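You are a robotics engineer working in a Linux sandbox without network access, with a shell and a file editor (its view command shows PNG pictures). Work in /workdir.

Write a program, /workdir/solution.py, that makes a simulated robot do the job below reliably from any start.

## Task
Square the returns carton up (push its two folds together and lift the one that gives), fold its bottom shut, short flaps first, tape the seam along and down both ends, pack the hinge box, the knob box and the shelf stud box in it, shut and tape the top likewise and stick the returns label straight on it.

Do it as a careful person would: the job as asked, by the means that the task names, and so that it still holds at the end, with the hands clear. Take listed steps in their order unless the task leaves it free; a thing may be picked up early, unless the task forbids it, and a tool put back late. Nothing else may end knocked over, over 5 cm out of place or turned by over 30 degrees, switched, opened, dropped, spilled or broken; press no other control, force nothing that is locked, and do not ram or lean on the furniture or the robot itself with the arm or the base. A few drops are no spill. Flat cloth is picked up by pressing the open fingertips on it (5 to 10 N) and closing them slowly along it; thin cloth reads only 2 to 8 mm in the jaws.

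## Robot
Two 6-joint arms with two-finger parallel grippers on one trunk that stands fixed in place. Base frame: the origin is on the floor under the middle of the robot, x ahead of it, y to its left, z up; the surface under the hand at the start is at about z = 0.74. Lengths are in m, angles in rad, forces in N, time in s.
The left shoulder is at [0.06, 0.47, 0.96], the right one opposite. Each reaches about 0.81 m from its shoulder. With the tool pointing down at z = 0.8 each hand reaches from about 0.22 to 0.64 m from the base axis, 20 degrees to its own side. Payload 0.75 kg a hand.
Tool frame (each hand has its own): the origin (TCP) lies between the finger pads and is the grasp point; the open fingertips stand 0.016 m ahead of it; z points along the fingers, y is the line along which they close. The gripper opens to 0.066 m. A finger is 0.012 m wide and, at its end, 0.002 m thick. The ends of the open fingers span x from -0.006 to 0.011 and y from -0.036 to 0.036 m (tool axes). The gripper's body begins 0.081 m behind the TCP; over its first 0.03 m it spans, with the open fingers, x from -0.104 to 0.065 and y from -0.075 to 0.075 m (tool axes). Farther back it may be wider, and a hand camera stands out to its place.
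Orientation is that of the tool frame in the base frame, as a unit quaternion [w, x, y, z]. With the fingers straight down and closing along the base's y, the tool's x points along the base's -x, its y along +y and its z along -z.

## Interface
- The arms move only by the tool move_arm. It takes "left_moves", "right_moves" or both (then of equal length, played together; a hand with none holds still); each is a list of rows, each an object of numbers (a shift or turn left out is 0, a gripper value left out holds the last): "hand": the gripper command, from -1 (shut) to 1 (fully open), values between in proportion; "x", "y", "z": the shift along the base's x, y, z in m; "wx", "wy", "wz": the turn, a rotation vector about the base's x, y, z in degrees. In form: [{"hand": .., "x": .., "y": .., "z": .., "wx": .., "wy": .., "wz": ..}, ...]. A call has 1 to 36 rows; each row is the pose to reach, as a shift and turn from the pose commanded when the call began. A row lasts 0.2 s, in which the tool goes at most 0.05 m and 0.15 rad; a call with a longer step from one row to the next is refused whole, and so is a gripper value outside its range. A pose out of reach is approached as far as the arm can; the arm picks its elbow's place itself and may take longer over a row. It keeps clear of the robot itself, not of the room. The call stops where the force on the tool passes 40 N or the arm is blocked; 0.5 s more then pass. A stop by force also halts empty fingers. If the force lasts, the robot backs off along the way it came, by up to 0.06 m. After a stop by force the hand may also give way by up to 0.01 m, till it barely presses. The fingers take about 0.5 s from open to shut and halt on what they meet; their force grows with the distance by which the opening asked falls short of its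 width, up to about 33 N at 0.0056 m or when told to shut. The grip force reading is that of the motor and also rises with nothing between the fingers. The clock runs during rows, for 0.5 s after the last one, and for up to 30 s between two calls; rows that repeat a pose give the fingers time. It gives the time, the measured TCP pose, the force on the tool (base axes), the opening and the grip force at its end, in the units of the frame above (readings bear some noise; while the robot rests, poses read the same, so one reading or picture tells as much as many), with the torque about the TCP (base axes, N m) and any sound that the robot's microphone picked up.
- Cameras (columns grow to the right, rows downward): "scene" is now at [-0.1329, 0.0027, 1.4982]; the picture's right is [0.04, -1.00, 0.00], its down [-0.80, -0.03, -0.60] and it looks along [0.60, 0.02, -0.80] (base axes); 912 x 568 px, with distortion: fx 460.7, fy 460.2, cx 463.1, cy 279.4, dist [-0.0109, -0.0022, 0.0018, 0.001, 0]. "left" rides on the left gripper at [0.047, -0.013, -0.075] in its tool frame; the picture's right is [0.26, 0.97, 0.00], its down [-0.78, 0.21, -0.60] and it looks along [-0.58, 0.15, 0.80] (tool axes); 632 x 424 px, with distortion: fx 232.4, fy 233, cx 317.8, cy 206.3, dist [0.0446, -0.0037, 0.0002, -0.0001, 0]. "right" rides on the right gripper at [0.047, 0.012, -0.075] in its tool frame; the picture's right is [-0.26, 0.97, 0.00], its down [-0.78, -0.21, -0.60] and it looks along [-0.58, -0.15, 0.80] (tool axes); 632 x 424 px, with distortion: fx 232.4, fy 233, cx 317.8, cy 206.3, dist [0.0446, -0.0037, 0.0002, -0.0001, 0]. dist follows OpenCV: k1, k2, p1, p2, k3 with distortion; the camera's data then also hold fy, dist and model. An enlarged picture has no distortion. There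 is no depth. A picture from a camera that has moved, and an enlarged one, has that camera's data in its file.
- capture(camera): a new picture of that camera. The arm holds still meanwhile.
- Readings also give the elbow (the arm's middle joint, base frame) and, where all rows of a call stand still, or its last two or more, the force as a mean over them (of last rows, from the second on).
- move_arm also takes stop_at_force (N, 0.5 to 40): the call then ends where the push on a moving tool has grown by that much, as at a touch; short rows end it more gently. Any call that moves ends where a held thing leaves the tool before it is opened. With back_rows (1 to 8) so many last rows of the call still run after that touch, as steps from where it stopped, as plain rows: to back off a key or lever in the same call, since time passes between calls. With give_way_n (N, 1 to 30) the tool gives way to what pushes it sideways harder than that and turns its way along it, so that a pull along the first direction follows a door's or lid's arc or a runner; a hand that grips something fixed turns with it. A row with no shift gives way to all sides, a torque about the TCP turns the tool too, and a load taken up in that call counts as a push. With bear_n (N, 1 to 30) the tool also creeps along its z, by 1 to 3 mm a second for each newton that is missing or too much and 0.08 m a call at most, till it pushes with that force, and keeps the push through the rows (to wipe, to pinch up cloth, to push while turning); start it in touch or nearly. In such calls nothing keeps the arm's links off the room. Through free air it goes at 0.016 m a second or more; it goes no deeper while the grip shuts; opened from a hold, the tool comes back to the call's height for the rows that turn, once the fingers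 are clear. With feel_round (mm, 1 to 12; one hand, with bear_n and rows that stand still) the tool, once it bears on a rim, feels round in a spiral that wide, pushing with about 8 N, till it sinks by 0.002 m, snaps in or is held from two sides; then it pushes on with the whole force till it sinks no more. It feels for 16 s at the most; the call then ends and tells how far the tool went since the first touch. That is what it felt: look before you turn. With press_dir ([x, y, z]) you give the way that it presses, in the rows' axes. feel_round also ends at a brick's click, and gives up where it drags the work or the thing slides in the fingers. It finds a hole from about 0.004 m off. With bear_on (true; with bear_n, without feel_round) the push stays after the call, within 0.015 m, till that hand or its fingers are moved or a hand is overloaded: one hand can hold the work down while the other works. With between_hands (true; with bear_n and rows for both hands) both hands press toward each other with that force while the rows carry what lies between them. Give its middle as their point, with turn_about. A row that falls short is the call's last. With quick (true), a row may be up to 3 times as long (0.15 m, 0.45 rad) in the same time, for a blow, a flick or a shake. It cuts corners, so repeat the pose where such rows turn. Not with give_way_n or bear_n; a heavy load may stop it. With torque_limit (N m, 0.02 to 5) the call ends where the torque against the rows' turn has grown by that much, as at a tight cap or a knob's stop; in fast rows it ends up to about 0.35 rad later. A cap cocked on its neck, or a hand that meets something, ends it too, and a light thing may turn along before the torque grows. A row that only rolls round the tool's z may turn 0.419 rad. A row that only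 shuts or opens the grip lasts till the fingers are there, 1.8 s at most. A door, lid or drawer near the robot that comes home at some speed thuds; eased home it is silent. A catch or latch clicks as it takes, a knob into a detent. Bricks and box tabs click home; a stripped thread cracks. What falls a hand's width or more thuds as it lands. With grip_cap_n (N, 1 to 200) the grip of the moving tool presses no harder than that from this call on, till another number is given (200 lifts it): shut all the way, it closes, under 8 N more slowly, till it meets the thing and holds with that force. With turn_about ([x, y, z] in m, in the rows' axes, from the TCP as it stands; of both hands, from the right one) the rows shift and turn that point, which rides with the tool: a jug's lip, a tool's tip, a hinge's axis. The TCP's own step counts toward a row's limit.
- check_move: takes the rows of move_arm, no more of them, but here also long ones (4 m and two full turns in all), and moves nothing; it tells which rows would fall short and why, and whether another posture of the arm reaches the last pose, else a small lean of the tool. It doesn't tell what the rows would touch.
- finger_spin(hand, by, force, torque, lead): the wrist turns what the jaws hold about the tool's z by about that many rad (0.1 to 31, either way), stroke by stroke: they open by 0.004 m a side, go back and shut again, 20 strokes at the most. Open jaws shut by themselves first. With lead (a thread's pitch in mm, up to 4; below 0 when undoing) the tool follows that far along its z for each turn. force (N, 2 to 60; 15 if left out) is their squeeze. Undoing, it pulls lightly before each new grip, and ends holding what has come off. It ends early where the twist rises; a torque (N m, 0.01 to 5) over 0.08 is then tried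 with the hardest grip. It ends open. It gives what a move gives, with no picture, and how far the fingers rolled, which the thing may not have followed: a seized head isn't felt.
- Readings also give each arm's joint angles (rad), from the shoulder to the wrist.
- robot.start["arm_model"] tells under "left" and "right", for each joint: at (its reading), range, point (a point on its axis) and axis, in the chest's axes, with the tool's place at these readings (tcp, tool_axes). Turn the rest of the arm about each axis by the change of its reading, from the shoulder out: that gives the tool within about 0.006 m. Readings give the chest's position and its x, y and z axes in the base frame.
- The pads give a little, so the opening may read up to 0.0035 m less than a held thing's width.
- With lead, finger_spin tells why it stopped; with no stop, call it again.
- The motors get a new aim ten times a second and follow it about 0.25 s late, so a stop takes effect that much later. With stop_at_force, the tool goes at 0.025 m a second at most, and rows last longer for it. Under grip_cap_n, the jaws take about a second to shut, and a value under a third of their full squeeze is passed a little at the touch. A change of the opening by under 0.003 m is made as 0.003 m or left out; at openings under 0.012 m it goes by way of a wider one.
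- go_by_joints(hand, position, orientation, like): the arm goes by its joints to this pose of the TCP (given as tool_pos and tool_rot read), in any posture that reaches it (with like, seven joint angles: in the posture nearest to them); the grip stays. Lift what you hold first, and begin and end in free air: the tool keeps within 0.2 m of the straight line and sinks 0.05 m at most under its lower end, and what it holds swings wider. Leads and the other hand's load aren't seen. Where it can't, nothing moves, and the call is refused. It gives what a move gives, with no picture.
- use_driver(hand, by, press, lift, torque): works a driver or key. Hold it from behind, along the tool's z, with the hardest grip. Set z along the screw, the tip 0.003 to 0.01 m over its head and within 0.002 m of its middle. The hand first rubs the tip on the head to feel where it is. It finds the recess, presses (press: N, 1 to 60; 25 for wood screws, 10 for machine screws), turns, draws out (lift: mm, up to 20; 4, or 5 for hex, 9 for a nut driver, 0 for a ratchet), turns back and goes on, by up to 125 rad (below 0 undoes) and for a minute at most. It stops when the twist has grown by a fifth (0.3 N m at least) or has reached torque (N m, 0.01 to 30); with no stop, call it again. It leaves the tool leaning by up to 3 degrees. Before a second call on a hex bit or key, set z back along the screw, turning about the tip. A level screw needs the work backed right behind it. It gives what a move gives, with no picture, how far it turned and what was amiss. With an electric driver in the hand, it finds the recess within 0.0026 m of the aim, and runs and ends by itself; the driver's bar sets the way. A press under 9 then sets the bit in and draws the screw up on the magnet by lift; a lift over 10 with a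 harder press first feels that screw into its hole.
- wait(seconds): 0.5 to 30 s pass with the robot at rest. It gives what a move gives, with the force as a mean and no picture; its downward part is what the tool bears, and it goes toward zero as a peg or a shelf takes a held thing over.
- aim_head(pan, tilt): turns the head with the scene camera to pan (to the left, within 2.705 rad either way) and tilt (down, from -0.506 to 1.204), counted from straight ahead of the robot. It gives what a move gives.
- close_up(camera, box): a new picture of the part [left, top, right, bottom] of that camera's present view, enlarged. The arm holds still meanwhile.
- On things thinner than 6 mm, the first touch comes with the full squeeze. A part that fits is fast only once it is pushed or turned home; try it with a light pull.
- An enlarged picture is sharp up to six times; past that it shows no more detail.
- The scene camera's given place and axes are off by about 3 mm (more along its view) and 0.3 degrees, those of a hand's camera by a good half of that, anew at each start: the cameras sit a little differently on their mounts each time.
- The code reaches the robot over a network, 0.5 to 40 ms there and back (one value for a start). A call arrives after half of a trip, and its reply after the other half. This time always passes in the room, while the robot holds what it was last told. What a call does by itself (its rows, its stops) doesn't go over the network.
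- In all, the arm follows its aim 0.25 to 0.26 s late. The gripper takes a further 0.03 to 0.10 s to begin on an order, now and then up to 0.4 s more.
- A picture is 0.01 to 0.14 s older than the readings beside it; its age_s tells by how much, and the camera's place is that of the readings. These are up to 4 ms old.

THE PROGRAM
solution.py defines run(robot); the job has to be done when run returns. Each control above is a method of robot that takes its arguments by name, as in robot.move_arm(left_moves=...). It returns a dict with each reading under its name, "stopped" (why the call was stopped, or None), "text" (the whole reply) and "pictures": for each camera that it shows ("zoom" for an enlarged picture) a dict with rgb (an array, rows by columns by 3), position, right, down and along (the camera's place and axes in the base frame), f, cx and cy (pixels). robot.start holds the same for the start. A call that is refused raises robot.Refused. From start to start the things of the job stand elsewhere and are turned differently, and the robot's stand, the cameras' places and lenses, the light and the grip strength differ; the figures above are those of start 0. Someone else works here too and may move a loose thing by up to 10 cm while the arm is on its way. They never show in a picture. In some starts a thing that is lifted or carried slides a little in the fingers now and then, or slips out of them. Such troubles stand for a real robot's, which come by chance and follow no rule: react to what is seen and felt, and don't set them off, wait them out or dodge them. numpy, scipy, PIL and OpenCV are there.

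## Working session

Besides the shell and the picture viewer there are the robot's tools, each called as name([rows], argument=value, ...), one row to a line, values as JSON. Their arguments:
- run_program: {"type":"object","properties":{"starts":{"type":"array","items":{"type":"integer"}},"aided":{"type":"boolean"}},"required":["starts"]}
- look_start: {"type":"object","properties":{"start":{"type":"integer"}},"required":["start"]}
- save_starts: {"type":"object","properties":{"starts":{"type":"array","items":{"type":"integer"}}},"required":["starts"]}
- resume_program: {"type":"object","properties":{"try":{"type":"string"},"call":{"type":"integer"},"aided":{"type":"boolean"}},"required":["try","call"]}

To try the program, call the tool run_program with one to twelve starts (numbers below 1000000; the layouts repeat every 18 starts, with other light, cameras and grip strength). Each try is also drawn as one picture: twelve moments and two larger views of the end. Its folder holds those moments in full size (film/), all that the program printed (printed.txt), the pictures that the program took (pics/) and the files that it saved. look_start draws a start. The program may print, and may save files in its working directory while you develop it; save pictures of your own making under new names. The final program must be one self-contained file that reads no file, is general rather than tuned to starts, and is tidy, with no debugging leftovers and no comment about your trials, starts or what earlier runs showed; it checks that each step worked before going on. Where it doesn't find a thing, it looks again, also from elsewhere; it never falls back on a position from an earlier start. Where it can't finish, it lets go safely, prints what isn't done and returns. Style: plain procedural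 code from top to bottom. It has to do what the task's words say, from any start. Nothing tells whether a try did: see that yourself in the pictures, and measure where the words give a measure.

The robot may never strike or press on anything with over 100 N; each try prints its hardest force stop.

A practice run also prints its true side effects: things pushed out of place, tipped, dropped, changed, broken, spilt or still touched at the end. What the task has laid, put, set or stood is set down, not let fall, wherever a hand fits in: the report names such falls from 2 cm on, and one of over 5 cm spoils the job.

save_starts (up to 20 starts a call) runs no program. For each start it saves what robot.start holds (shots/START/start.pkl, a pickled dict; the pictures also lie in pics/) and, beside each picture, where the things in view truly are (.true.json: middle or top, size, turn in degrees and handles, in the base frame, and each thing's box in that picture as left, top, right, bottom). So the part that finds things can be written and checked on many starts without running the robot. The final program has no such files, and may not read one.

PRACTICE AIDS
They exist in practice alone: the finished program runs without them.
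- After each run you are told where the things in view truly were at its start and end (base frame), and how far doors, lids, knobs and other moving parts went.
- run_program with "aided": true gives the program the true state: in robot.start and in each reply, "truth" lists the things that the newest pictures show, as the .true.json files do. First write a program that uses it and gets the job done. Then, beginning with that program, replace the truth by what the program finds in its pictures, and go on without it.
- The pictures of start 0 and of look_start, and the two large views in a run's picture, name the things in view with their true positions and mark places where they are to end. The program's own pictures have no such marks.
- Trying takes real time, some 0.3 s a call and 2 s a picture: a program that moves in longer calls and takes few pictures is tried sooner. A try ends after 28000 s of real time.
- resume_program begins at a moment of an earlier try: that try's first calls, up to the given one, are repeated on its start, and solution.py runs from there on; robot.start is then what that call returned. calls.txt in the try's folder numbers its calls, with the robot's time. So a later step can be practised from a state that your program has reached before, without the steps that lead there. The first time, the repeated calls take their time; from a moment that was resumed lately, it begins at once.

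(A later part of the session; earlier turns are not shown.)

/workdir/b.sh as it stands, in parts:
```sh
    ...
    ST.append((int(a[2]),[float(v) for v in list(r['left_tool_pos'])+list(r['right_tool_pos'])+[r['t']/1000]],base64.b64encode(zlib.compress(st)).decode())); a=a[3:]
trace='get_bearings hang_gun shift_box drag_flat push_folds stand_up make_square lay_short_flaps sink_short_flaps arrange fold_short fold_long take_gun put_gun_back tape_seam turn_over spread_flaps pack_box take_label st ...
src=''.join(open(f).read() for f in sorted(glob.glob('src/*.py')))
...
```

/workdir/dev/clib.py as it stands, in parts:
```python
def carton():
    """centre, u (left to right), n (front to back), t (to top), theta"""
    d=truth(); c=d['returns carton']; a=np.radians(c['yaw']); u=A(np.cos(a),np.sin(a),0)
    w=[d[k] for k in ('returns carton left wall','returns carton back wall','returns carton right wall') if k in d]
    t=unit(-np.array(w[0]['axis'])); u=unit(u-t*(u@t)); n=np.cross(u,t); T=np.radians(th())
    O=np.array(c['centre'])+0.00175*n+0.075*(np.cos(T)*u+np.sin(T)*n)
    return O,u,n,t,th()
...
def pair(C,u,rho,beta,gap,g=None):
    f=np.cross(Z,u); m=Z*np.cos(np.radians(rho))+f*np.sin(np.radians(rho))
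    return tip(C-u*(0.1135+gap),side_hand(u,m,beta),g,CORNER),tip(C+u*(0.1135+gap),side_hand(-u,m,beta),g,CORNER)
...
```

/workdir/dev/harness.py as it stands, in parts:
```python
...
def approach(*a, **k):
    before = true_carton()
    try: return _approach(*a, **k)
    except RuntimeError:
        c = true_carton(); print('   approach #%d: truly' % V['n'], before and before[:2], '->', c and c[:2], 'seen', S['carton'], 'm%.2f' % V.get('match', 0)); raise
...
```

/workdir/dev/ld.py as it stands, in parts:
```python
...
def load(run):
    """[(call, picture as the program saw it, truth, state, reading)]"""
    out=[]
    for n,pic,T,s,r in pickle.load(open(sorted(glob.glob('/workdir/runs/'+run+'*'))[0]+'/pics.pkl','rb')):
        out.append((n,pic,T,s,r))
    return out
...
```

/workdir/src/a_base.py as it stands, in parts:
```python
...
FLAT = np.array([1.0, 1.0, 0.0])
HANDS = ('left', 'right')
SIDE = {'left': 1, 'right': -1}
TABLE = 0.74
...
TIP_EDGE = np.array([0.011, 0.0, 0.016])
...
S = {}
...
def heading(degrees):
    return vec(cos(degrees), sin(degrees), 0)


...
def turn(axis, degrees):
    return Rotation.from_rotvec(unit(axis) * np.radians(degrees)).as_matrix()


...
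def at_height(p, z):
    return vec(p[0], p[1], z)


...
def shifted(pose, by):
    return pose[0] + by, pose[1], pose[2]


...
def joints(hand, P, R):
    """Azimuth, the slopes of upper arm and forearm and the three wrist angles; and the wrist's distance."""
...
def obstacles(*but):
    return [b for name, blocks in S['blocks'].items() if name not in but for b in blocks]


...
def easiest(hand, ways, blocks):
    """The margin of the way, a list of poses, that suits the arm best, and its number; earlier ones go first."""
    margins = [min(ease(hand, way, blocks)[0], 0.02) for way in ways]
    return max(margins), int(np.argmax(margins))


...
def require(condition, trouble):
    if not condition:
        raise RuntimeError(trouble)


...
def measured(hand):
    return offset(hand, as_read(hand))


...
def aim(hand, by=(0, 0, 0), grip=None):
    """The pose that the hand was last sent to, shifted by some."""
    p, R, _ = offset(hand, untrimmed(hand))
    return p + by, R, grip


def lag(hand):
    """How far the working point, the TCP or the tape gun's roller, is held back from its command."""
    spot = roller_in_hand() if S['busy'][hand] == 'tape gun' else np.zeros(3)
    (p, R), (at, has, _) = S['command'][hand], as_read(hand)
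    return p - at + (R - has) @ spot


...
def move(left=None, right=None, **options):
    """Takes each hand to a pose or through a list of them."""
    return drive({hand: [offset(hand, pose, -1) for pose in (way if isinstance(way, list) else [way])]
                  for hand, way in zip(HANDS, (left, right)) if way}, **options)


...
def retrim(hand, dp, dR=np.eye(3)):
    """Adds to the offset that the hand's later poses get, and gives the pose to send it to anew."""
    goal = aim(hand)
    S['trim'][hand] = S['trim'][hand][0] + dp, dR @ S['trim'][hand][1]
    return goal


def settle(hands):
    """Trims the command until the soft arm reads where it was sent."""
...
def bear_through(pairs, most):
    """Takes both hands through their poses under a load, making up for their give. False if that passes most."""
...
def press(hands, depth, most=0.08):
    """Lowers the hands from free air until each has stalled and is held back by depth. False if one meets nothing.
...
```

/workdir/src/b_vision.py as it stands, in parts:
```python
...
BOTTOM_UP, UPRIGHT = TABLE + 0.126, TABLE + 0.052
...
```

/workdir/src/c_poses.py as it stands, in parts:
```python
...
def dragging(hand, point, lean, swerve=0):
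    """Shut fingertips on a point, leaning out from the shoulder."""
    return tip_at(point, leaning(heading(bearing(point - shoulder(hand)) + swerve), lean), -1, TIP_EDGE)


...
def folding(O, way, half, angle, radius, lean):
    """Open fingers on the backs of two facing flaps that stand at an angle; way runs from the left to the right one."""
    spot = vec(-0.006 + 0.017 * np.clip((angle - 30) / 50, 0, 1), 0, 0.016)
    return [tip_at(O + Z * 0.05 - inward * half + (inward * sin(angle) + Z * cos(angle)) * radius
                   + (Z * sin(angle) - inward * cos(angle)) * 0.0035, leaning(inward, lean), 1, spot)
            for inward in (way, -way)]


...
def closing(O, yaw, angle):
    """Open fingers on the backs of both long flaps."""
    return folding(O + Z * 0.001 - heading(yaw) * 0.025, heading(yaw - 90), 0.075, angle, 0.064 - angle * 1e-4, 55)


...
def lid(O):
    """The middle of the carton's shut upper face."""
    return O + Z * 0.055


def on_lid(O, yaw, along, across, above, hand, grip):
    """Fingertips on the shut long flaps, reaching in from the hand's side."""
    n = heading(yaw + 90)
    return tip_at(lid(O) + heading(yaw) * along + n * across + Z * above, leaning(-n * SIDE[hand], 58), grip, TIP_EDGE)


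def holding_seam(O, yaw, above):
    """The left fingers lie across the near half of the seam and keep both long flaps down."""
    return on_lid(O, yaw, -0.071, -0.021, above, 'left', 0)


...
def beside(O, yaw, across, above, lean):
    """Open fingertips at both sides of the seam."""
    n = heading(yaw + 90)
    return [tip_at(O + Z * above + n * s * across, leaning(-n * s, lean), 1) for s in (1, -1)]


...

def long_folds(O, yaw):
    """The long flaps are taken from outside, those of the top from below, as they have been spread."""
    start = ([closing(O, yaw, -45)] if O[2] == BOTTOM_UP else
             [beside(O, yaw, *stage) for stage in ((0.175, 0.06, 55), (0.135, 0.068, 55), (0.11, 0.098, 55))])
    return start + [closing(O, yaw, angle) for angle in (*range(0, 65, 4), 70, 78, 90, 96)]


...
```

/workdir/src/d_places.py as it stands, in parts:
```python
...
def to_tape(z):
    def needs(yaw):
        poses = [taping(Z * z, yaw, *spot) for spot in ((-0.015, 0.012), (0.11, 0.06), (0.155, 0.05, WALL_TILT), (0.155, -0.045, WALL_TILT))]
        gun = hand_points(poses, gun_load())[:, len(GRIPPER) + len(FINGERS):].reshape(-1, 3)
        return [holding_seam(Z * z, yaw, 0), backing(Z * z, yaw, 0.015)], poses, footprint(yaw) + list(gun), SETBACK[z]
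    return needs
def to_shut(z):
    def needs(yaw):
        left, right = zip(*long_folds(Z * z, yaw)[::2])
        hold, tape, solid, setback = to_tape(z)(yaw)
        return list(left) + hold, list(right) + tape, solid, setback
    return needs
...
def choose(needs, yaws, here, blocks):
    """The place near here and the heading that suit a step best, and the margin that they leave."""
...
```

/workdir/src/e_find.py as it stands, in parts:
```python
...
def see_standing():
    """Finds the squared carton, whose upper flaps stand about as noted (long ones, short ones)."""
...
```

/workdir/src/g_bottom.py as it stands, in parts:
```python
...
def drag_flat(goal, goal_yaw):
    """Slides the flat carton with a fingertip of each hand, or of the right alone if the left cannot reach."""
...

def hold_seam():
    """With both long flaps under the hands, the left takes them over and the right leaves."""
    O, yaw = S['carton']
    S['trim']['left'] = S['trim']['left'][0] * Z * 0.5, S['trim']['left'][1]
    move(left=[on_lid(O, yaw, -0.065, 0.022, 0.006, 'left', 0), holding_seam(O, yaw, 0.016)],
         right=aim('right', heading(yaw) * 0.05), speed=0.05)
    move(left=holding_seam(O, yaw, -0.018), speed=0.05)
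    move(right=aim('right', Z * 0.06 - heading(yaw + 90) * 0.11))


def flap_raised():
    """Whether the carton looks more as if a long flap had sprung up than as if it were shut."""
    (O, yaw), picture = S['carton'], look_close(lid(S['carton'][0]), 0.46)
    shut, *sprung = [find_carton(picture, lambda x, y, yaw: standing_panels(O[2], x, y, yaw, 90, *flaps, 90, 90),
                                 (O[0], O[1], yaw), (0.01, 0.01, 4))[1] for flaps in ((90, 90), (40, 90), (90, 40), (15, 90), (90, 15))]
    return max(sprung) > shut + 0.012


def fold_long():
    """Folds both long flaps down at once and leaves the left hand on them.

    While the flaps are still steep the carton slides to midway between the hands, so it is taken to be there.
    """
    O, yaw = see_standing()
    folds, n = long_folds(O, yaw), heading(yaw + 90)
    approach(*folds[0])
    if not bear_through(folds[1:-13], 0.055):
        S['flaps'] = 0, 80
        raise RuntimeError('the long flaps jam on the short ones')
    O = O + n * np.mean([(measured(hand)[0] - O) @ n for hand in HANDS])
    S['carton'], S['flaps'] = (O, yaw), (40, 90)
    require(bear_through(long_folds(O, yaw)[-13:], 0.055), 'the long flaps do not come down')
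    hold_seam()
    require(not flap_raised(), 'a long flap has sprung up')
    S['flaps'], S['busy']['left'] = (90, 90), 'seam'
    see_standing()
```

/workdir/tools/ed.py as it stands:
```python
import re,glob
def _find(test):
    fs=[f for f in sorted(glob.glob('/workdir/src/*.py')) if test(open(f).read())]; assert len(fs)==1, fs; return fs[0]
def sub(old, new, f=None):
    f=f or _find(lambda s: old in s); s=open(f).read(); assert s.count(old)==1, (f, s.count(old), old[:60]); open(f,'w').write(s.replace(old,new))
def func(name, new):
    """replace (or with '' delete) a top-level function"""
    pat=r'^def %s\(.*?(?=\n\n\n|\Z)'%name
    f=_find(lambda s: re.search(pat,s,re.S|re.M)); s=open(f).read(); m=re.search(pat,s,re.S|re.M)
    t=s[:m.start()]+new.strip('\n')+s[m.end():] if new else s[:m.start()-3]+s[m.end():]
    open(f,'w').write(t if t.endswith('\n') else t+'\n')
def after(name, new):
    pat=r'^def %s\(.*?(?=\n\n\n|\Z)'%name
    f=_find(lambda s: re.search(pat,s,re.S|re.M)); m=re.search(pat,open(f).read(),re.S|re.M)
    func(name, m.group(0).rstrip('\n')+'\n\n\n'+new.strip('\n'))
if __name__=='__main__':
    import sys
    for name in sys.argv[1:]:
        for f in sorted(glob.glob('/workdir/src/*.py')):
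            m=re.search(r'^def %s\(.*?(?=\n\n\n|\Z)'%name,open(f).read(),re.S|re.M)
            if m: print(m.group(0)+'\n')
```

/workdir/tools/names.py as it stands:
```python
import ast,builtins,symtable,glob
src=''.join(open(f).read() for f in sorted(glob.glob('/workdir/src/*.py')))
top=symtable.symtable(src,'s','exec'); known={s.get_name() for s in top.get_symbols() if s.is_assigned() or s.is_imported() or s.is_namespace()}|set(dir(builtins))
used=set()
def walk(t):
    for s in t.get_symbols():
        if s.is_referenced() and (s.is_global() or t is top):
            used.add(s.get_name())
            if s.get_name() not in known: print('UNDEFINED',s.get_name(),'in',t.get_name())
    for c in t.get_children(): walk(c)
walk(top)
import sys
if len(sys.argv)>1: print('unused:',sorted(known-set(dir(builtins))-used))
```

View /workdir/m.png

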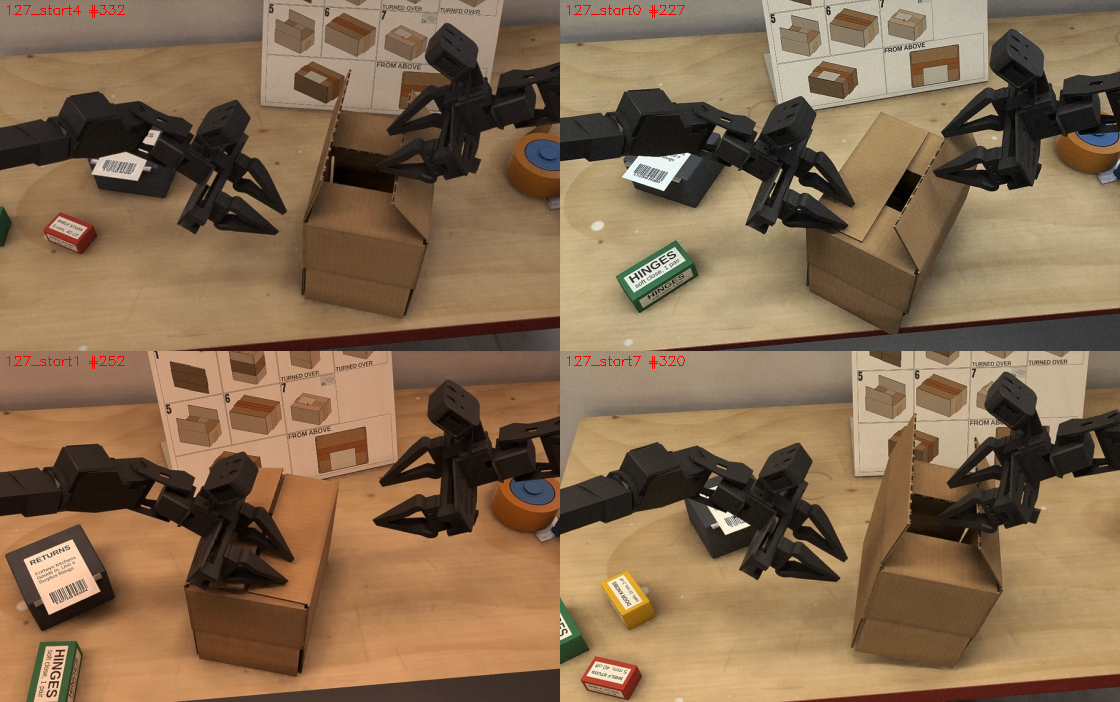

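```bash
cd /workdir && PYTHONPATH=tools python3 - <<'P'
from ed import *
func('closing','''def closing(O, yaw, angle, backer=None):
    """Open fingers on the backs of both long flaps; a backer stays against its wall instead."""
    return [folding(O + Z * 0.001 + heading(yaw) * 0.01, heading(yaw - 90), 0.075,
                    *((0, -0.015, 45) if hand == backer else (angle, 0.064 - angle * 1e-4, 55)))[i]
            for i, hand in enumerate(HANDS)]
''')
func('long_folds','''def long_folds(O, yaw):
    """The long flaps are started from outside, those of the top from below, as they have been spread."""
    start = ([closing(O, yaw, -45)] if O[2] == BOTTOM_UP else
             [beside(O, yaw, *stage) for stage in ((0.175, 0.06, 55), (0.135, 0.068, 55), (0.11, 0.098, 55))])
    return start + [closing(O, yaw, angle) for angle in range(0, 33, 4)]
''')
func('holding_seam','''def holding_seam(O, yaw, above):
    """The left fingers come down along the swing of their flap, lie across the near half of the seam and keep both flaps down."""
    return on_lid(O, yaw, -0.071, max(0.4 * above - 0.029, -0.021), above, 'left', 0)
''')
sub('''        left, right = zip(*long_folds(Z * z, yaw)[::2])
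''','''        left, right = zip(*long_folds(Z * z, yaw)[::2], *[closing(Z * z, yaw, angle, hand) for angle in (60, 90) for hand in HANDS])
''')
sub("return list(left) + hold, list(right) + tape, solid, setback","return [*left, *hold, holding_seam(Z * z, yaw, 0.075)], [*right, *tape], solid, setback")
func('hold_seam','''def push_long(folds, trouble, keeper=None):
    """Takes the hands through folds of the long flaps and, but for a keeper, back to beside the carton."""
    trim = dict(S['trim'])
    require(bear_through(folds, 0.055), trouble)
    back = folds[-4::-3] + [closing(*S['carton'], -45)]
    leaving = {hand: [pair[i] for pair in back] for i, hand in enumerate(HANDS) if hand != keeper}
    S['trim'].update({hand: trim[hand] for hand in leaving})
    move(**leaving, speed=0.12)


def hold_seam():
    """While the right hand keeps its long flap down, the left lays the other one down and takes both over."""
    O, yaw = see_standing()
    n = heading(yaw + 90)
    move(left=[shifted(holding_seam(O, yaw, 0.075), n * 0.09), holding_seam(O, yaw, 0.075)], speed=0.12)
    settle(['left'])
    move(left=holding_seam(O, yaw, 0.02), speed=0.05)
    move(left=retrim('left', (aim('left')[0] - measured('left')[0]) * FLAT), speed=0.05)
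    move(left=holding_seam(O, yaw, -0.018), speed=0.05)
    move(right=[aim('right', Z * 0.06 - n * 0.02), aim('right', Z * 0.1 - n * 0.11)], speed=0.12)
    S['flaps'] = 90, 90
    O, yaw = see_standing()
    p, R, _ = measured('left')
    tips = p + R @ TIP_EDGE - lid(O)
    if tips @ heading(yaw + 90) > -0.003 or tips[2] > 0.016 or flap_raised():
        S['flaps'] = 38, 90
        raise RuntimeError('a long flap has sprung up')
    S['busy']['left'] = 'seam'
''')
func('fold_long','''def fold_long():
    """Folds the long flaps down and leaves the left hand on them.

    Pushed from one side, a steep flap would tip the carton over; pushed both at once all the way, one would
    give and the carton slide off that way. So they are started together and then bent one at a time.
    """
    folds = long_folds(*see_standing())
    approach(*folds[0])
    if S['flaps'][0] < 12:
        S['flaps'] = 0, 80
        push_long(folds[1:], 'the long flaps jam on the short ones')
        S['flaps'] = 12, 90
        see_standing()
    push_long([closing(*S['carton'], angle, 'right') for angle in range(0, 85, 7)], 'the left long flap does not give')
    S['flaps'] = 25, 90
    see_standing()
    push_long([closing(*S['carton'], angle, 'left') for angle in range(0, 97, 8)], 'the right long flap does not give', 'right')
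    S['flaps'] = 60, 90
    hold_seam()
''')
P
./b.sh -r 127_start4 302 -r 127_start7 290 -r 127_start0 197 'V["verbose"]=2; V["keep"]=1; fold_long()'; grep -v "^    #" runs/127_start9/log.txt | sed 's/  */ /g; s/\[ /[/g' | cut -c1-200 | tail -52
```

```text
built
 knob box #53 [0.239 -0.03 ] -73 err [0. 0.] 0.6
 shelf stud box #54 [0.403 -0.078] -21 err [1. 1.] 3.0
 carton #56 [0.308 -0.327] -89.3 [] m0.96 err [2. -5.] 0.7 th2.0 
 carton #57 [0.307 -0.326] -89.4 [] m0.96 err [1. -4.] 0.6 th2.0 
MARK 57 get_bearings t=59 real=82 O[0.306 -0.322 0.746] y-90.0 t[1. -0. -0.] th2.0 
 shelf stud box #58 [0.402 -0.078] -22 err [0. 1.] 1.9
 took shelf stud box [0. 28. 0.02] #70 l[0.381 -0.072 0.799] lag[6 -9 22] F[1 -1 -4] o41 r[0.283 -0.625 1.032] lag[-2 0 -2] F[4 -2 1] o66
 box-tip [-10. 3. 6.] 2
 shelf stud box #83 [0.413 0.341] 32 err [0. 1.] 0.6
MARK 83 shift_box t=97 real=121 O[0.306 -0.322 0.746] y-90.0 t[1. -0. -0.] th2.0 
 hinge box #84 [0.245 0.159] 74 err [0. 1.] -2.2
 took hinge box [167.9 40. 0.02] #93 l[0.241 0.171 0.807] lag[3 -3 0] F[2 -2 -5] o53 r[0.283 -0.625 1.032] lag[-2 0 -2] F[3 -2 1] o66
 box-tip [-5. 4. -4.] 1
 hinge box #107 [0.294 0.339] 65 err [1. 3.] -1.5
MARK 107 shift_box t=126 real=154 
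 knob box #108 [0.239 -0.03 ] -73 err [0. 0.] 0.6
 took knob box [199.8 40. 0.02] #117 l[0.281 0.622 1.031] lag[0 3 -1] F[0 -1 -2] o65 r[0.237 -0.038 0.805] lag[2 6 11] F[1 2 -4] o46
 box-tip [2. -2. -8.] 1
 knob box #134 [0.517 0.076] 56 err [2. 0.] -0.2
MARK 134 shift_box t=161 real=192 O[0.306 -0.322 0.746] y-90.0 t[1. -0. -0.] th2.0 
 knob box #135 [0.517 0.076] 56 err [2. 0.] -0.4
 STOP #146 stopped in row 1 (left hand): the force on the tool passed its limit at 40 N (the readings are from after the stop); the commanded pose is now the measured one
Trying again, because the fingers have missed the knob box
 knob box #154 [0.522 0.073] 54 err [2. 0.] -1.0
 STOP #164 stopped in row 1 (left hand): the force on the tool passed its limit at 40 N (the readings are from after the stop); the commanded pose is now the measured one
Trying again, because the fingers have missed the knob box
 knob box #171 [0.526 0.069] 55 err [1. 1.] 0.3
 took knob box [199.8 40. 0.02] #183 l[0.528 0.081 0.8 ] lag[3 -1 15] F[7 -4 -4] o46 r[0.281 -0.626 1.03 ] lag[0 2 0] F[2 -2 3] o66
 box-tip [-5. 2. -3.] 3
 knob box #196 [0.531 0.339] 87 err [1. 2.] 1.1
MARK 196 shift_box t=243 real=274 
 carton #197 [0.307 -0.325] -89.3 [] m0.96 err [1. -3.] 0.7 th2.0 
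 choose to_square [0.35 -0.3 ] -100 8
 SHORT #198 left hand out of reach, approached as far as the arm can: row 31 (row 31: joint 2 at its end (1 is at the shoulder); short by 0.042 m and 0.0 rad)
 SHORT #200 left hand out of reach, approached as far as the arm can: row 6 (row 6: joint 2 at its end (1 is at the shoulder); short by 0.01 m and 0.0 rad)
 SHORT #202 left hand out of reach, approached as far as the arm can: row 6 (row 6: joint 2 at its end (1 is at the shoulder); short by 0.012 m and 0.0 rad)
 approach #203: truly (array([0.306, -0.322, 0.746]), np.float64(-90.0)) -> (array([0.306, -0.322, 0.746]), np.float64(-90.0)) seen (array([0.307, -0.325, 0.74 ]), np.float64(-89.25202127221992)) m0.9
Trying again, because an arm falls short
 carton #210 [0.307 -0.325] -89.3 [] m0.96 err [1. -3.] 0.7 th2.0 
 choose to_square [0.35 -0.3 ] -100 8
 SHORT #211 left hand out of reach, approached as far as the arm can: row 31 (row 31: joint 2 at its end (1 is at the shoulder); short by 0.043 m and 0.0 rad)
 SHORT #213 left hand out of reach, approached as far as the arm can: row 2 (row 2: joint 2 at its end (1 is at the shoulder); short by 0.019 m and 0.0 rad)
 SHORT #215 left hand out of reach, approached as far as the arm can: row 2 (row 2: joint 2 at its end (1 is at the shoulder); short by 0.019 m and 0.0 rad)
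 approach #216: truly (array([0.306, -0.322, 0.746]), np.float64(-90.0)) -> (array([0.306, -0.322, 0.746]), np.float64(-90.0)) seen (array([0.307, -0.325, 0.74 ]), np.float64(-89.25202127221992)) m0.9
Trying again, because an arm falls short
 carton #223 [0.307 -0.325] -89.3 [] m0.96 err [1. -3.] 0.7 th2.0 
 choose to_square [0.35 -0.3 ] -100 8
 SHORT #224 left hand out of reach, approached as far as the arm can: row 30 (row 30: joint 2 at its end (1 is at the shoulder); short by 0.006 m and 0.0 rad)
 SHORT #226 left hand out of reach, approached as far as the arm can: row 4 (row 4: joint 2 at its end (1 is at the shoulder); short by 0.011 m and 0.0 rad)
 SHORT #228 left hand out of reach, approached as far as the arm can: row 4 (row 4: joint 2 at its end (1 is at the shoulder); short by 0.011 m and 0.0 rad)
 approach #229: truly (array([0.306, -0.322, 0.746]), np.float64(-90.0)) -> (array([0.306, -0.322, 0.746]), np.float64(-90.0)) seen (array([0.307, -0.325, 0.74 ]), np.float64(-89.25202127221992)) m0.9
Stopped, because an arm falls short. Not done: squaring the carton up, folding its bottom shut, taping its bottom, packing the boxes, folding its top shut, taping its top, labelling it.
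```

resume_program(try="127_start4", call=302, aided=true)

```text
start 4: the program ran to its end; ended at 448 s after 54 calls; force stops 0; side effects: rt carton front bottom is still touched; rt carton back bottom is still touched; picture: runs/129_start4/film.png
truly, at the start (base frame, m): hinge box middle [0.503, 0.21, 0.759], turned -86.0 degrees; returns carton inside top [0.389, -0.153, 0.818], turned -91.0 degrees; knob box middle [0.385, 0.104, 0.759], turned 10.0 degrees; shelf stud box middle [0.616, 0.061, 0.754], turned -178.0 degrees; returns label middle [0.605, 0.189, 0.815], turned -106.0 degrees; returns carton left bottom flap middle [0.349, -0.117, 0.748], turned to 0.0 degrees (shut 90.0, open 0.0); returns carton front bottom flap middle [0.345, -0.152, 0.742], turned to 0.0 degrees (shut 90.0, open 0.0); returns carton left wall middle [0.434, -0.118, 0.748], turned to 2.0 degrees (shut 90.0, open 0.0); returns carton back bottom flap middle [0.343, -0.302, 0.751], turned to 0.0 degrees (shut 90.0, open 0.0); returns carton left top flap middle [0.519, -0.12, 0.748], turned to 0.0 degrees (shut 90.0, open 0.0); returns carton front top flap middle [0.523, -0.155, 0.742], turned to 0.0 degrees (shut 90.0, open 0.0); returns carton back wall middle [0.432, -0.303, 0.751], turned to 178.0 degrees (shut 90.0, open 0.0); returns carton back top flap middle [0.52, -0.305, 0.751], turned to 0.0 degrees (shut 90.0, open 0.0)
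truly, at the end (base frame, m): returns carton middle [0.387, -0.107, 0.866], turned -23.0 degrees; hinge box middle [0.519, 0.437, 0.759], turned -94.0 degrees; returns carton inside top [0.417, -0.036, 0.911], turned -23.0 degrees; knob box middle [0.395, 0.44, 0.759], turned -150.0 degrees; shelf stud box middle [0.495, 0.283, 0.754], turned -121.0 degrees; returns label middle [0.605, 0.189, 0.815], turned -106.0 degrees; returns carton left bottom flap middle [0.35, -0.009, 0.913], turned to 90.4 degrees (shut 90.0, open 0.0); returns carton front bottom flap middle [0.402, -0.072, 0.917], turned to 89.8 degrees (shut 90.0, open 0.0); returns carton left wall middle [0.315, 0.006, 0.866], turned to 88.9 degrees (shut 90.0, open 0.0); returns carton back bottom flap middle [0.434, -0.001, 0.925], turned to 78.0 degrees (shut 90.0, open 0.0); returns carton right bottom flap middle [0.486, -0.065, 0.912], turned to 91.5 degrees (shut 90.0, open 0.0); returns carton back wall middle [0.448, 0.034, 0.866], turned to 91.1 degrees (shut 90.0, open 0.0); returns carton left top flap middle [0.314, 0.006, 0.781], turned to -1.3 degrees (shut 90.0, open 0.0); returns carton front top flap middle [0.387, -0.108, 0.778], turned to -0.9 degrees (shut 90.0, open 0.0); returns carton right wall middle [0.521, -0.08, 0.866], turned to 88.9 degrees (shut 90.0, open 0.0); returns carton back top flap middle [0.447, 0.03, 0.778], turned to 5.2 degrees (shut 90.0, open 0.0)
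truly, parts that move: returns carton left bottom flap turns from 90 (shut) to 0 (open) degrees: 0 at the start, 0 to 90.6 on the way, 90.4 at the end; returns carton front bottom flap turns from 90 (shut) to 0 (open) degrees: 0 at the start, 0 to 90.3 on the way, 89.8 at the end; returns carton left wall turns from 90 (shut) to 0 (open) degrees: 2 at the start, 2 to 89.9 on the way, 88.9 at the end; returns carton back bottom flap turns from 90 (shut) to 0 (open) degrees: 0 at the start, 0 to 82 on the way, 78 at the end; returns carton left top flap turns from 90 (shut) to 0 (open) degrees: 0 at the start, -1.3 to 0 on the way, -1.3 at the end; returns carton front top flap turns from 90 (shut) to 0 (open) degrees: 0 at the start, -2 to 4 on the way, -0.9 at the end; returns carton back wall turns from 90 (shut) to 0 (open) degrees: 178 at the start, 90.1 to 178 on the way, 91.1 at the end; returns carton back top flap turns from 90 (shut) to 0 (open) degrees: 0 at the start, -0.1 to 5.2 on the way, 5.2 at the end
```

```bash
cd /workdir && sed 's/  */ /g; s/\[ /[/g; s/ [lr]\[[^]]*\]//g; s/ o[0-9]*//g; s/ lb=.. rb=..//' runs/129_start4/log.txt | cut -c1-150
```

```text
 carton #303 [0.422 -0.049] -21.8 [1. 1. 88. 90.] m0.96 err [-1. -0.] 1.2 th87.4 
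 C[1 1 0] -1 th87.4 #305 lag[-3 -5 5] F[-4 3 1] lag[1 1 -7] F[0 -1 2]
 C[1 1 0] -1 th87.4 #306 lag[-2 -6 7] F[-4 3 -1] lag[1 1 -6] F[1 0 1]
 C[1 1 0] -1 th87.4 #308 lag[-2 -5 6] F[-7 4 0] lag[4 3 0] F[-3 -3 0]
 C[1 2 1] -0 th87.4 #309 lag[-3 -7 6] F[-6 5 0] lag[3 4 1] F[-3 -3 0]
 C[1 4 0] -0 th87.4 fb=3 #310 lag[-7 -11 6] F[-4 5 0] lag[2 5 1] F[-3 -4 -1]
 C[1 3 1] -0 th87.4 bb=5 fb=7 #311 lag[-11 -14 6] F[-2 5 -1] lag[2 7 1] F[-4 -6 0]
 C[1 4 0] -0 th87.4 bb=9 fb=12 #312 lag[-18 -17 4] F[4 3 2] lag[1 8 1] F[-4 -7 1]
 C[1 4 0] -0 th87.4 bb=13 fb=16 #313 lag[-24 -23 10] F[7 4 1] lag[-1 9 1] F[-6 -8 1]
 C[1 0 0] -0 th87.4 bb=14 fb=24 ft=4 #314 lag[-30 -27 17] F[9 3 2] lag[-1 9 0] F[-5 -8 2]
 C[1 -5 0] -0 th87.4 bb=18 fb=32 ft=4 #315 lag[-29 -27 15] F[8 4 2] lag[-1 10 1] F[-5 -7 2]
 C[1 -5 0] -0 th87.4 bb=25 fb=37 ft=4 #316 lag[-29 -27 14] F[4 6 2] lag[-1 11 2] F[-5 -9 2]
 C[-1 -3 0] -0 th87.5 bb=9 fb=15 #317 lag[-3 -2 14] F[4 -3 0] lag[2 -1 1] F[3 2 1]
 carton #318 [0.418 -0.051] -20.9 [16. 10. 88. 91.] m0.96 err [-2. 0.] 1.1 th87.5 bb=9 fb=15 
 C[2 0 0] -1 th87.5 bb=9 fb=15 #319 lag[-3 -3 20] F[1 -1 -1] lag[4 4 -1] F[-3 -2 0]
 C[2 0 0] -1 th87.5 bb=9 fb=15 #320 lag[-5 -5 23] F[0 0 -2] lag[3 4 0] F[-2 -3 -1]
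 C[2 -1 0] -1 th87.5 bb=9 fb=15 #321 lag[-4 -6 23] F[0 2 -2] lag[3 4 2] F[-2 -2 0]
 C[2 -1 0] -1 th87.5 bb=10 fb=15 #322 lag[-8 -9 16] F[-1 3 -1] lag[4 5 4] F[-2 -2 -2]
 C[2 -2 1] -1 th87.4 bb=14 fb=15 #323 lag[-14 -13 10] F[5 0 1] lag[5 7 8] F[-2 -4 -2]
 C[2 -2 1] -1 th87.4 bb=19 fb=15 #324 lag[-22 -19 9] F[4 4 2] lag[5 8 10] F[-3 -5 -1]
 C[2 -2 2] -1 th87.4 bb=28 fb=15 #325 lag[-29 -24 6] F[5 6 4] lag[5 10 12] F[-4 -7 -2]
 C[2 -2 1] -1 th87.4 bb=38 fb=15 #326 lag[-36 -29 5] F[5 7 4] lag[5 11 13] F[-5 -10 -1]
 C[1 -1 0] -1 th87.7 bb=55 fb=15 #327 lag[-38 -29 6] F[6 5 4] lag[3 12 12] F[-4 -8 -1]
 C[-2 2 0] -0 th89.2 bb=71 fb=15 #328 lag[-22 -16 6] F[6 1 4] lag[2 9 11] F[-1 -5 -1]
 C[-3 3 0] -0 th89.9 bb=71 fb=15 #329 lag[-10 -11 2] F[-2 6 1] lag[2 6 9] F[1 -3 -2]
 C[-1 5 0] -1 th88.8 bb=76 fb=15 #330 lag[-3 -6 -1] F[-4 7 3] lag[0 3 5] F[2 0 0]
 C[-1 5 0] -1 th88.6 bb=82 fb=15 #331 lag[-2 -3 -1] F[-4 4 4] lag[0 1 3] F[3 2 0]
 C[0 9 0] -1 th88.5 bb=41 fb=15 #332 lag[0 -1 17] F[6 -2 -1] lag[2 -2 1] F[3 3 -1]
 carton #333 [0.418 -0.044] -21.1 [16. 43. 86. 88.] m0.97 err [-3. -1.] 0.9 th88.5 bb=41 fb=15 
 C[2 2 0] -1 th88.5 bb=41 fb=15 #334 lag[-2 -6 3] F[-3 2 1] lag[3 4 -1] F[-3 -3 1]
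 C[2 2 0] -1 th88.5 bb=41 fb=15 #335 lag[-1 -7 6] F[-6 4 0] lag[3 3 -1] F[-3 -3 0]
 C[2 2 0] -1 th88.5 bb=41 fb=15 #336 lag[-1 -7 7] F[-6 3 1] lag[3 4 0] F[-3 -3 0]
 C[3 6 1] -1 th88.4 bb=41 fb=18 #337 lag[-1 -8 8] F[-5 4 0] lag[2 6 1] F[-3 -4 0]
 C[1 9 2] -1 th87.4 bb=41 fb=22 #338 lag[-4 -11 7] F[-3 6 1] lag[1 7 0] F[-4 -4 1]
 C[1 11 4] -1 th87.4 bb=41 fb=30 #339 lag[-8 -15 8] F[-2 7 0] lag[0 7 -1] F[-5 -6 2]
 C[1 13 4] -1 th87.6 bb=41 bt=3 fb=37 #340 lag[-14 -18 8] F[4 5 0] lag[-2 9 -3] F[-6 -10 4]
 C[2 13 3] -1 th87.7 bb=41 bt=4 fb=49 #341 lag[-19 -24 16] F[7 2 -1] lag[-4 9 -3] F[-5 -8 4]
 C[0 13 4] 0 th87.4 bb=41 bt=4 fb=59 #342 lag[-23 -29 23] F[4 6 -3] lag[-5 10 -3] F[-4 -10 5]
 C[1 5 0] 0 th87.4 bb=41 fb=68 #343 lag[-20 -25 22] F[6 4 -2] lag[-6 11 -3] F[-2 -7 5]
 C[0 2 0] 1 th87.4 bb=41 fb=75 #344 lag[-17 -23 23] F[4 3 -1] lag[-6 9 -5] F[-3 -7 5]
 C[0 2 0] 1 th87.4 bb=41 fb=79 #345 lag[-14 -22 25] F[2 4 -2] lag[-6 5 -9] F[0 -4 5]
 C[1 -5 0] 0 th87.4 bb=41 fb=87 ft=4 #346 lag[-5 -14 21] F[0 3 -1] lag[-3 -1 -12] F[0 0 5]
 C[1 -5 0] 0 th87.4 bb=41 fb=88 ft=3 #347 lag[0 -5 18] F[5 -3 -1] lag[-3 -1 -11] F[0 1 5]
 carton #348 [0.417 -0.049] -19.3 [77. 45. 86. 91.] m0.92 err [1. -0.] 1.7 th87.4 bb=41 fb=88 ft=3 
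 C[-1 0 0] -2 th87.4 bb=41 fb=88 ft=3 #349 lag[-2 -6 6] F[-3 3 -1] lag[-3 -1 -11] F[1 0 4]
 C[0 2 0] -2 th87.4 bb=48 fb=90 #350 lag[-6 -5 -7] F[0 2 5] lag[-2 0 -8] F[1 -2 3]
 C[-1 3 0] -2 th87.4 bb=49 fb=90 #351 lag[-9 -5 -6] F[2 1 8] lag[-3 1 -8] F[-1 -4 3]
 C[-2 13 0] -4 th88.9 bb=78 fb=90 #352 lag[-5 -1 -10] F[0 -1 9] lag[-4 2 -8] F[1 0 5]
 C[-3 12 0] -4 th88.9 bb=78 bt=5 fb=90 #353 lag[-3 0 -11] F[1 -1 9] lag[-1 -1 0] F[3 2 0]
 carton #354 [0.415 -0.039] -21.0 [] m0.94 err [-3. -2.] 2.0 th88.9 bb=78 bt=5 fb=90 
 raised flap False th88.9 bb=78 bt=5 fb=90 
MARK 355 fold_long t=448 real=76 O[0.418 -0.037 0.866] y-23.0 t[-0. -0. -1.] th88.9 bb=78 bt=5 fb=90 
```

```bash
cd /workdir && cat > /tmp/a.py <<'P'
exec(open('dev/ld.py').read())
import os
for run in ('127_start9','127_start12'):
    st=pickle.load(open('runs/%s/states.pkl'%run,'rb')); S.update(pickle.loads(st[max(st)]))
    items=load(run)
    for it in items[-4:]:
        print(it[0], it[4]['left_joint angles'], it[4]['left_tool_pos'])
    S.update(items[-1][3]); F,yaw=S['carton']; print(F,yaw)
    goal, goal_yaw, best = choose(to_square, (-90, -80, -100), F, obstacles('carton'))
    hand='left'
    keys=[(lean,along) for lean in (20, 35, 50, 62) for along in (0.11, 0.15, 0.06)]
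    options = [[dragging(hand, F + (goal - F) * k * FLAT - heading(yaw + (goal_yaw - yaw) * k) * along * SIDE[hand] + Z * 0.008, lean) for k in np.linspace(0, 1, 4)] for lean,along in keys]
    room,b=easiest(hand,options,obstacles('carton')); print(room,keys[b],options[b][0][0],joints(hand,*options[b][0][:2]), S['joint offsets']['left'])
d=pickle.load(open(sorted(glob.glob('shots/*/start.pkl'))[0],'rb'))
m=d['arm_model']['left']; print({k:(v if k!='joints' else [(j['at'],j['range']) for j in v]) for k,v in m.items()} if isinstance(m,dict) else m)
P
python3 /tmp/a.py; grep -v "^    #" runs/127_start12/log.txt | sed 's/  */ /g; s/\[ /[/g; s/left hand out of reach, approached as far as the arm can//' | grep -v "approach\|box-tip" | cut -c1-130 | tail -62; grep -n "^19[89]\|^20[0-3]" runs/127_start9/calls.txt | cut -c1-250
```

```text
196 [-0.571, -0.276, 0.0, 1.936, -0.01, 1.47, -0.019] [0.2918, 0.6216, 1.0387]
197 [-0.571, -0.276, 0.0, 1.936, -0.01, 1.47, -0.019] [0.2918, 0.6216, 1.0387]
210 [-0.599, -0.283, 0.0, 1.972, 0.005, 1.445, -0.028] [0.286, 0.6228, 1.0293]
223 [-0.614, -0.278, 0.0, 1.976, 0.003, 1.435, -0.044] [0.2847, 0.6277, 1.0275]
[ 0.307 -0.325  0.74 ] -89.25202127221992
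0.008366004867595278 (35, 0.15) [ 0.305 -0.175  0.767] (array([-1.207,  1.307,  1.941, -0.   ,  0.59 ,  0.   ]), np.float64(0.5756877663072771)) [-0.001  0.004  0.001  0.006  0.021 -0.037]
424 [-0.602, -0.281, 0.0, 1.979, -0.017, 1.438, -0.009] [0.2832, 0.6273, 1.0266]
434 [-0.602, -0.281, 0.0, 1.979, -0.017, 1.438, -0.009] [0.2832, 0.6273, 1.0266]
438 [-0.602, -0.281, 0.0, 1.979, -0.017, 1.438, -0.009] [0.2832, 0.6273, 1.0266]
447 [-0.602, -0.281, 0.0, 1.979, -0.017, 1.438, -0.009] [0.2832, 0.6273, 1.0266]
[ 0.46 -0.27  0.74] -105.72439998454536
-0.0036278332041369903 (50, 0.15) [ 0.498 -0.121  0.767] (array([-0.934,  1.428,  1.94 ,  0.   ,  0.328, -0.   ]), np.float64(0.586088327901383)) [ 0.002  0.003  0.001 -0.017  0.02  -0.003]
{'at': [0.7299, 0.22899, 0.0, 1.51582, 0.00332, 1.41738, 0.7271], 'range': [[-3.05433, 3.05433], [-1.81514, 1.22173], [0.0, 0.0], [0.03491, 3.10669], [-3.05433, 3.05433], [-1.8326, 2.19911], [-3.05433, 3.05433]], 'point': [[0.06, 0.47, -0.048], [0.06, 0.47, 0.0], [0.06, 0.47, 0.0], [0.154, 0.3859, 0.2786], [0.3008, 0.2546, 0.244], [0.3742, 0.1889, 0.2267], [0.3723, 0.1901, 0.122]], 'axis': [[0.0, 0.0, -1.0], [0.6668, 0.7453, 0.0], [0.0, 0.0, 0.0], [0.6668, 0.7453, 0.0], [-0.734, 0.6567, 0.1732], [0.6663, 0.7457, -0.0033], [0.0176, -0.0113, 0.9998]], 'slides': [False, False, False, False, False, False, False], 'tcp': [0.3707, 0.1912, 0.027], 'tool_axes': [[-0.9999, 0.0014, 0.0168], [0.0016, 0.9999, 0.0113], [-0.0168, 0.0113, -0.9998]]}
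 MOVED #121 shelf stud box [-21. 43. 0.] 1 hand 0.06
Trying again, because the shelf stud box is not under the hand
 shelf stud box #143 [0.326 -0.065] 17 err [-1. -3.] -2.3
 took shelf stud box [-13.86 28. 0.01] #155 l[0.313 -0.059 0.798] lag[0 -9 17] F[0 0 -3] o42 r[0.285 -0.625 1.031] lag[-4 0 -1] F[
 shelf stud box #167 [0.333 0.258] 35 err [-2. -1.] -0.9
MARK 167 shift_box t=198 real=215 O[0.485 -0.339 0.746] y-109.3 t[0.9 -0.3 -0. ] th2.0 
 hinge box #168 [0.502 -0.084] 30 err [-1. -2.] -1.0
 took hinge box [0. 16. 0.] #177 l[0.286 0.621 1.038] lag[-5 4 -8] F[1 2 0] o66 r[0.502 -0.087 0.793] lag[9 9 29] F[0 1 -4] o51
 hinge box #195 [0.359 -0.038] -89 err [-2. -2.] -0.5
MARK 195 shift_box t=230 real=251 O[0.485 -0.339 0.746] y-109.3 t[0.9 -0.3 -0. ] th2.0 
 hinge box #196 [0.359 -0.038] -89 err [-2. -2.] -0.4
 took hinge box [0. 16. 0.] #204 l[0.353 -0.033 0.795] lag[6 -7 20] F[0 0 -4] o51 r[0.282 -0.625 1.029] lag[-1 0 1] F[3 -2 1] o66
 hinge box #217 [0.451 0.215] 28 err [-2. -2.] -0.5
MARK 217 shift_box t=260 real=282 O[0.485 -0.339 0.746] y-109.3 t[0.9 -0.3 -0. ] th2.0 
 carton #218 [0.483 -0.337] -109.5 [] m0.95 err [-2. 2.] -0.1 th2.0 
 choose to_square [0.46 -0.27] -80 26
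MARK 229 drag_flat t=271 real=295 O[0.471 -0.291 0.746] y-106.8 t[1. -0.3 -0. ] th2.0 
 carton #230 [0.47 -0.288] -107.0 [] m0.94 err [-2. 3.] -0.2 th2.0 
MARK 243 drag_flat t=280 real=307 O[0.473 -0.283 0.746] y-106.3 t[1. -0.3 -0. ] th2.0 
 carton #244 [0.47 -0.28] -106.1 [] m0.94 err [-3. 3.] 0.1 th2.0 
MARK 255 drag_flat t=288 real=318 O[0.469 -0.281 0.746] y-105.7 t[1. -0.3 -0. ] th2.0 
 carton #256 [0.466 -0.279] -105.9 [] m0.94 err [-3. 2.] -0.1 th2.0 
MARK 267 drag_flat t=296 real=329 O[0.468 -0.279 0.746] y-105.7 t[1. -0.3 -0. ] th2.0 
 carton #268 [0.465 -0.277] -105.7 [] m0.94 err [-3. 2.] 0.0 th2.0 
MARK 281 drag_flat t=305 real=340 O[0.47 -0.277 0.746] y-105.7 t[1. -0.3 -0. ] th2.0 
 carton #282 [0.467 -0.274] -105.5 [] m0.94 err [-3. 3.] 0.2 th2.0 
 SHORT #283 : row 23 (row 23: joint 2 at its end (1 is at the shoulder); short by 0.012 m and 0.0 rad)
 SHORT #286 : row 3 (row 3: joint 2 at its end (1 is at the shoulder); short by 0.013 m and 0.0 rad)
 SHORT #289 : row 3 (row 3: joint 2 at its end (1 is at the shoulder); short by 0.013 m and 0.0 rad)
Trying again, because an arm falls short
 carton #298 [0.467 -0.276] -105.4 [] m0.95 err [-2. 1.] 0.3 th2.0 
 choose to_square [0.46 -0.27] -80 26
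MARK 309 drag_flat t=341 real=381 O[0.471 -0.274 0.746] y-105.7 t[1. -0.3 -0. ] th2.0 
 carton #310 [0.468 -0.273] -105.4 [] m0.94 err [-2. 1.] 0.3 th2.0 
MARK 323 drag_flat t=350 real=392 O[0.471 -0.274 0.746] y-105.7 t[1. -0.3 -0. ] th2.0 
 carton #324 [0.467 -0.274] -105.5 [] m0.94 err [-3. -0.] 0.2 th2.0 
MARK 337 drag_flat t=359 real=404 O[0.473 -0.272 0.746] y-105.7 t[1. -0.3 -0. ] th2.0 
 carton #338 [0.47 -0.27] -105.8 [] m0.94 err [-3. 2.] -0.1 th2.0 
MARK 349 drag_flat t=367 real=414 O[0.471 -0.273 0.746] y-105.7 t[1. -0.3 -0. ] th2.0 
 carton #350 [0.469 -0.271] -105.4 [] m0.94 err [-2. 2.] 0.3 th2.0 
MARK 363 drag_flat t=377 real=427 O[0.47 -0.273 0.746] y-105.7 t[1. -0.3 -0. ] th2.0 
 carton #364 [0.468 -0.27 ] -105.1 [] m0.94 err [-2. 3.] 0.6 th2.0 
 SHORT #365 : row 22 (row 22: joint 2 at its end (1 is at the shoulder); short by 0.021 m and 0.0 rad)
 SHORT #368 : row 3 (row 3: joint 2 at its end (1 is at the shoulder); short by 0.013 m and 0.0 rad)
 SHORT #371 : row 3 (row 3: joint 2 at its end (1 is at the shoulder); short by 0.012 m and 0.0 rad)
Trying again, because an arm falls short
 carton #380 [0.468 -0.271] -105.4 [] m0.95 err [-1. 3.] 0.3 th2.0 
 choose to_square [0.46 -0.27] -80 26
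MARK 393 drag_flat t=414 real=470 O[0.47 -0.273 0.746] y-105.7 t[1. -0.3 -0. ] th2.0 
 carton #394 [0.468 -0.27 ] -105.2 [] m0.94 err [-2. 3.] 0.5 th2.0 
MARK 406 drag_flat t=422 real=481 O[0.468 -0.273 0.746] y-105.2 t[1. -0.3 -0. ] th2.0 
 carton #407 [0.466 -0.27 ] -105.2 [] m0.94 err [-2. 4.] -0.1 th2.0 
MARK 419 drag_flat t=431 real=490 O[0.471 -0.272 0.746] y-106.3 t[1. -0.3 -0. ] th2.0 
 carton #420 [0.469 -0.269] -105.9 [] m0.94 err [-2. 3.] 0.4 th2.0 
MARK 433 drag_flat t=440 real=502 O[0.469 -0.273 0.746] y-105.7 t[1. -0.3 -0. ] th2.0 
 carton #434 [0.466 -0.269] -105.7 [] m0.94 err [-3. 4.] -0.0 th2.0 
MARK 446 drag_flat t=449 real=512 O[0.471 -0.272 0.746] y-105.7 t[1. -0.3 -0. ] th2.0 
 carton #447 [0.468 -0.269] -105.5 [] m0.94 err [-2. 3.] 0.3 th2.0 
 SHORT #448 : row 22 (row 22: joint 2 at its end (1 is at the shoulder); short by 0.012 m and 0.0 rad)
 SHORT #451 : row 3 (row 3: joint 2 at its end (1 is at the shoulder); short by 0.013 m and 0.0 rad)
 SHORT #454 : row 3 (row 3: joint 2 at its end (1 is at the shoulder); short by 0.023 m and 0.0 rad)
Stopped, because an arm falls short. Not done: squaring the carton up, folding its bottom shut, taping its bottom, packing the box
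198:198 250.7 s move_arm
199:199 251.4 s go_by_joints
200:200 253.4 s move_arm
201:201 254.2 s go_by_joints
202:202 256.2 s move_arm
203:203 257.0 s go_by_joints
```

```bash
cd /workdir && PYTHONPATH=tools python3 - <<'P'
from ed import *
func('drag_flat','''def drag_flat(goal, goal_yaw):
    """Slides the flat carton with a fingertip of each hand; if one cannot reach it, with the other's on its middle."""
    F, yaw = S['carton']

    def best_way(hand, spots):
        options = [[dragging(hand, F + (goal - F) * k * FLAT + turn(Z, yaw + (goal_yaw - yaw) * k) @ (*spot, 0.008), lean, swerve)
                    for k in np.linspace(0, 1, 4)] for lean in (20, 35, 50) for swerve in (0, 35, -35) for spot in spots]
        room, best = easiest(hand, options, obstacles('carton'))
        return room, hand, options[best]

    plans = [best_way(hand, [(-along * SIDE[hand], across) for across in (0, -0.085, 0.085) for along in (0.11, 0.15, 0.07)])
             for hand in HANDS]
    if min(plans)[0] < 0.003:
        plans = [max(best_way(hand, [(0, 0)]) for hand in HANDS)]
    ways = {hand: way for _, hand, way in plans}
    approach(**{hand: shifted(way[0], Z * 0.025) for hand, way in ways.items()})
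    require(press(list(ways), 0.011), 'the fingertips have not met the flat carton')
    ends = {hand: measured(hand)[0] + way[-1][0] - way[0][0] for hand, way in ways.items()}
    move(**{hand: [shifted(pose, aim(hand)[0] - way[0][0]) for pose in way[1:]] for hand, way in ways.items()}, speed=0.06)
    for _ in range(3):
        move(**{hand: aim(hand, np.clip(ends[hand] - measured(hand)[0], -0.015, 0.015) * FLAT) for hand in ways}, speed=0.06)
    move(**{hand: aim(hand, Z * 0.05 - lag(hand) * FLAT) for hand in ways})
    S['carton'] = at_height(goal, TABLE), goal_yaw if len(ways) == 2 else yaw
''')
P
./b.sh -r 127_start9 134 'V["verbose"]=1; V["keep"]=1
try: shift_box("knob box")
except RuntimeError as e: print(e); look("left"); peek(0.3, measured("left")[0])'
```

```text
built
```

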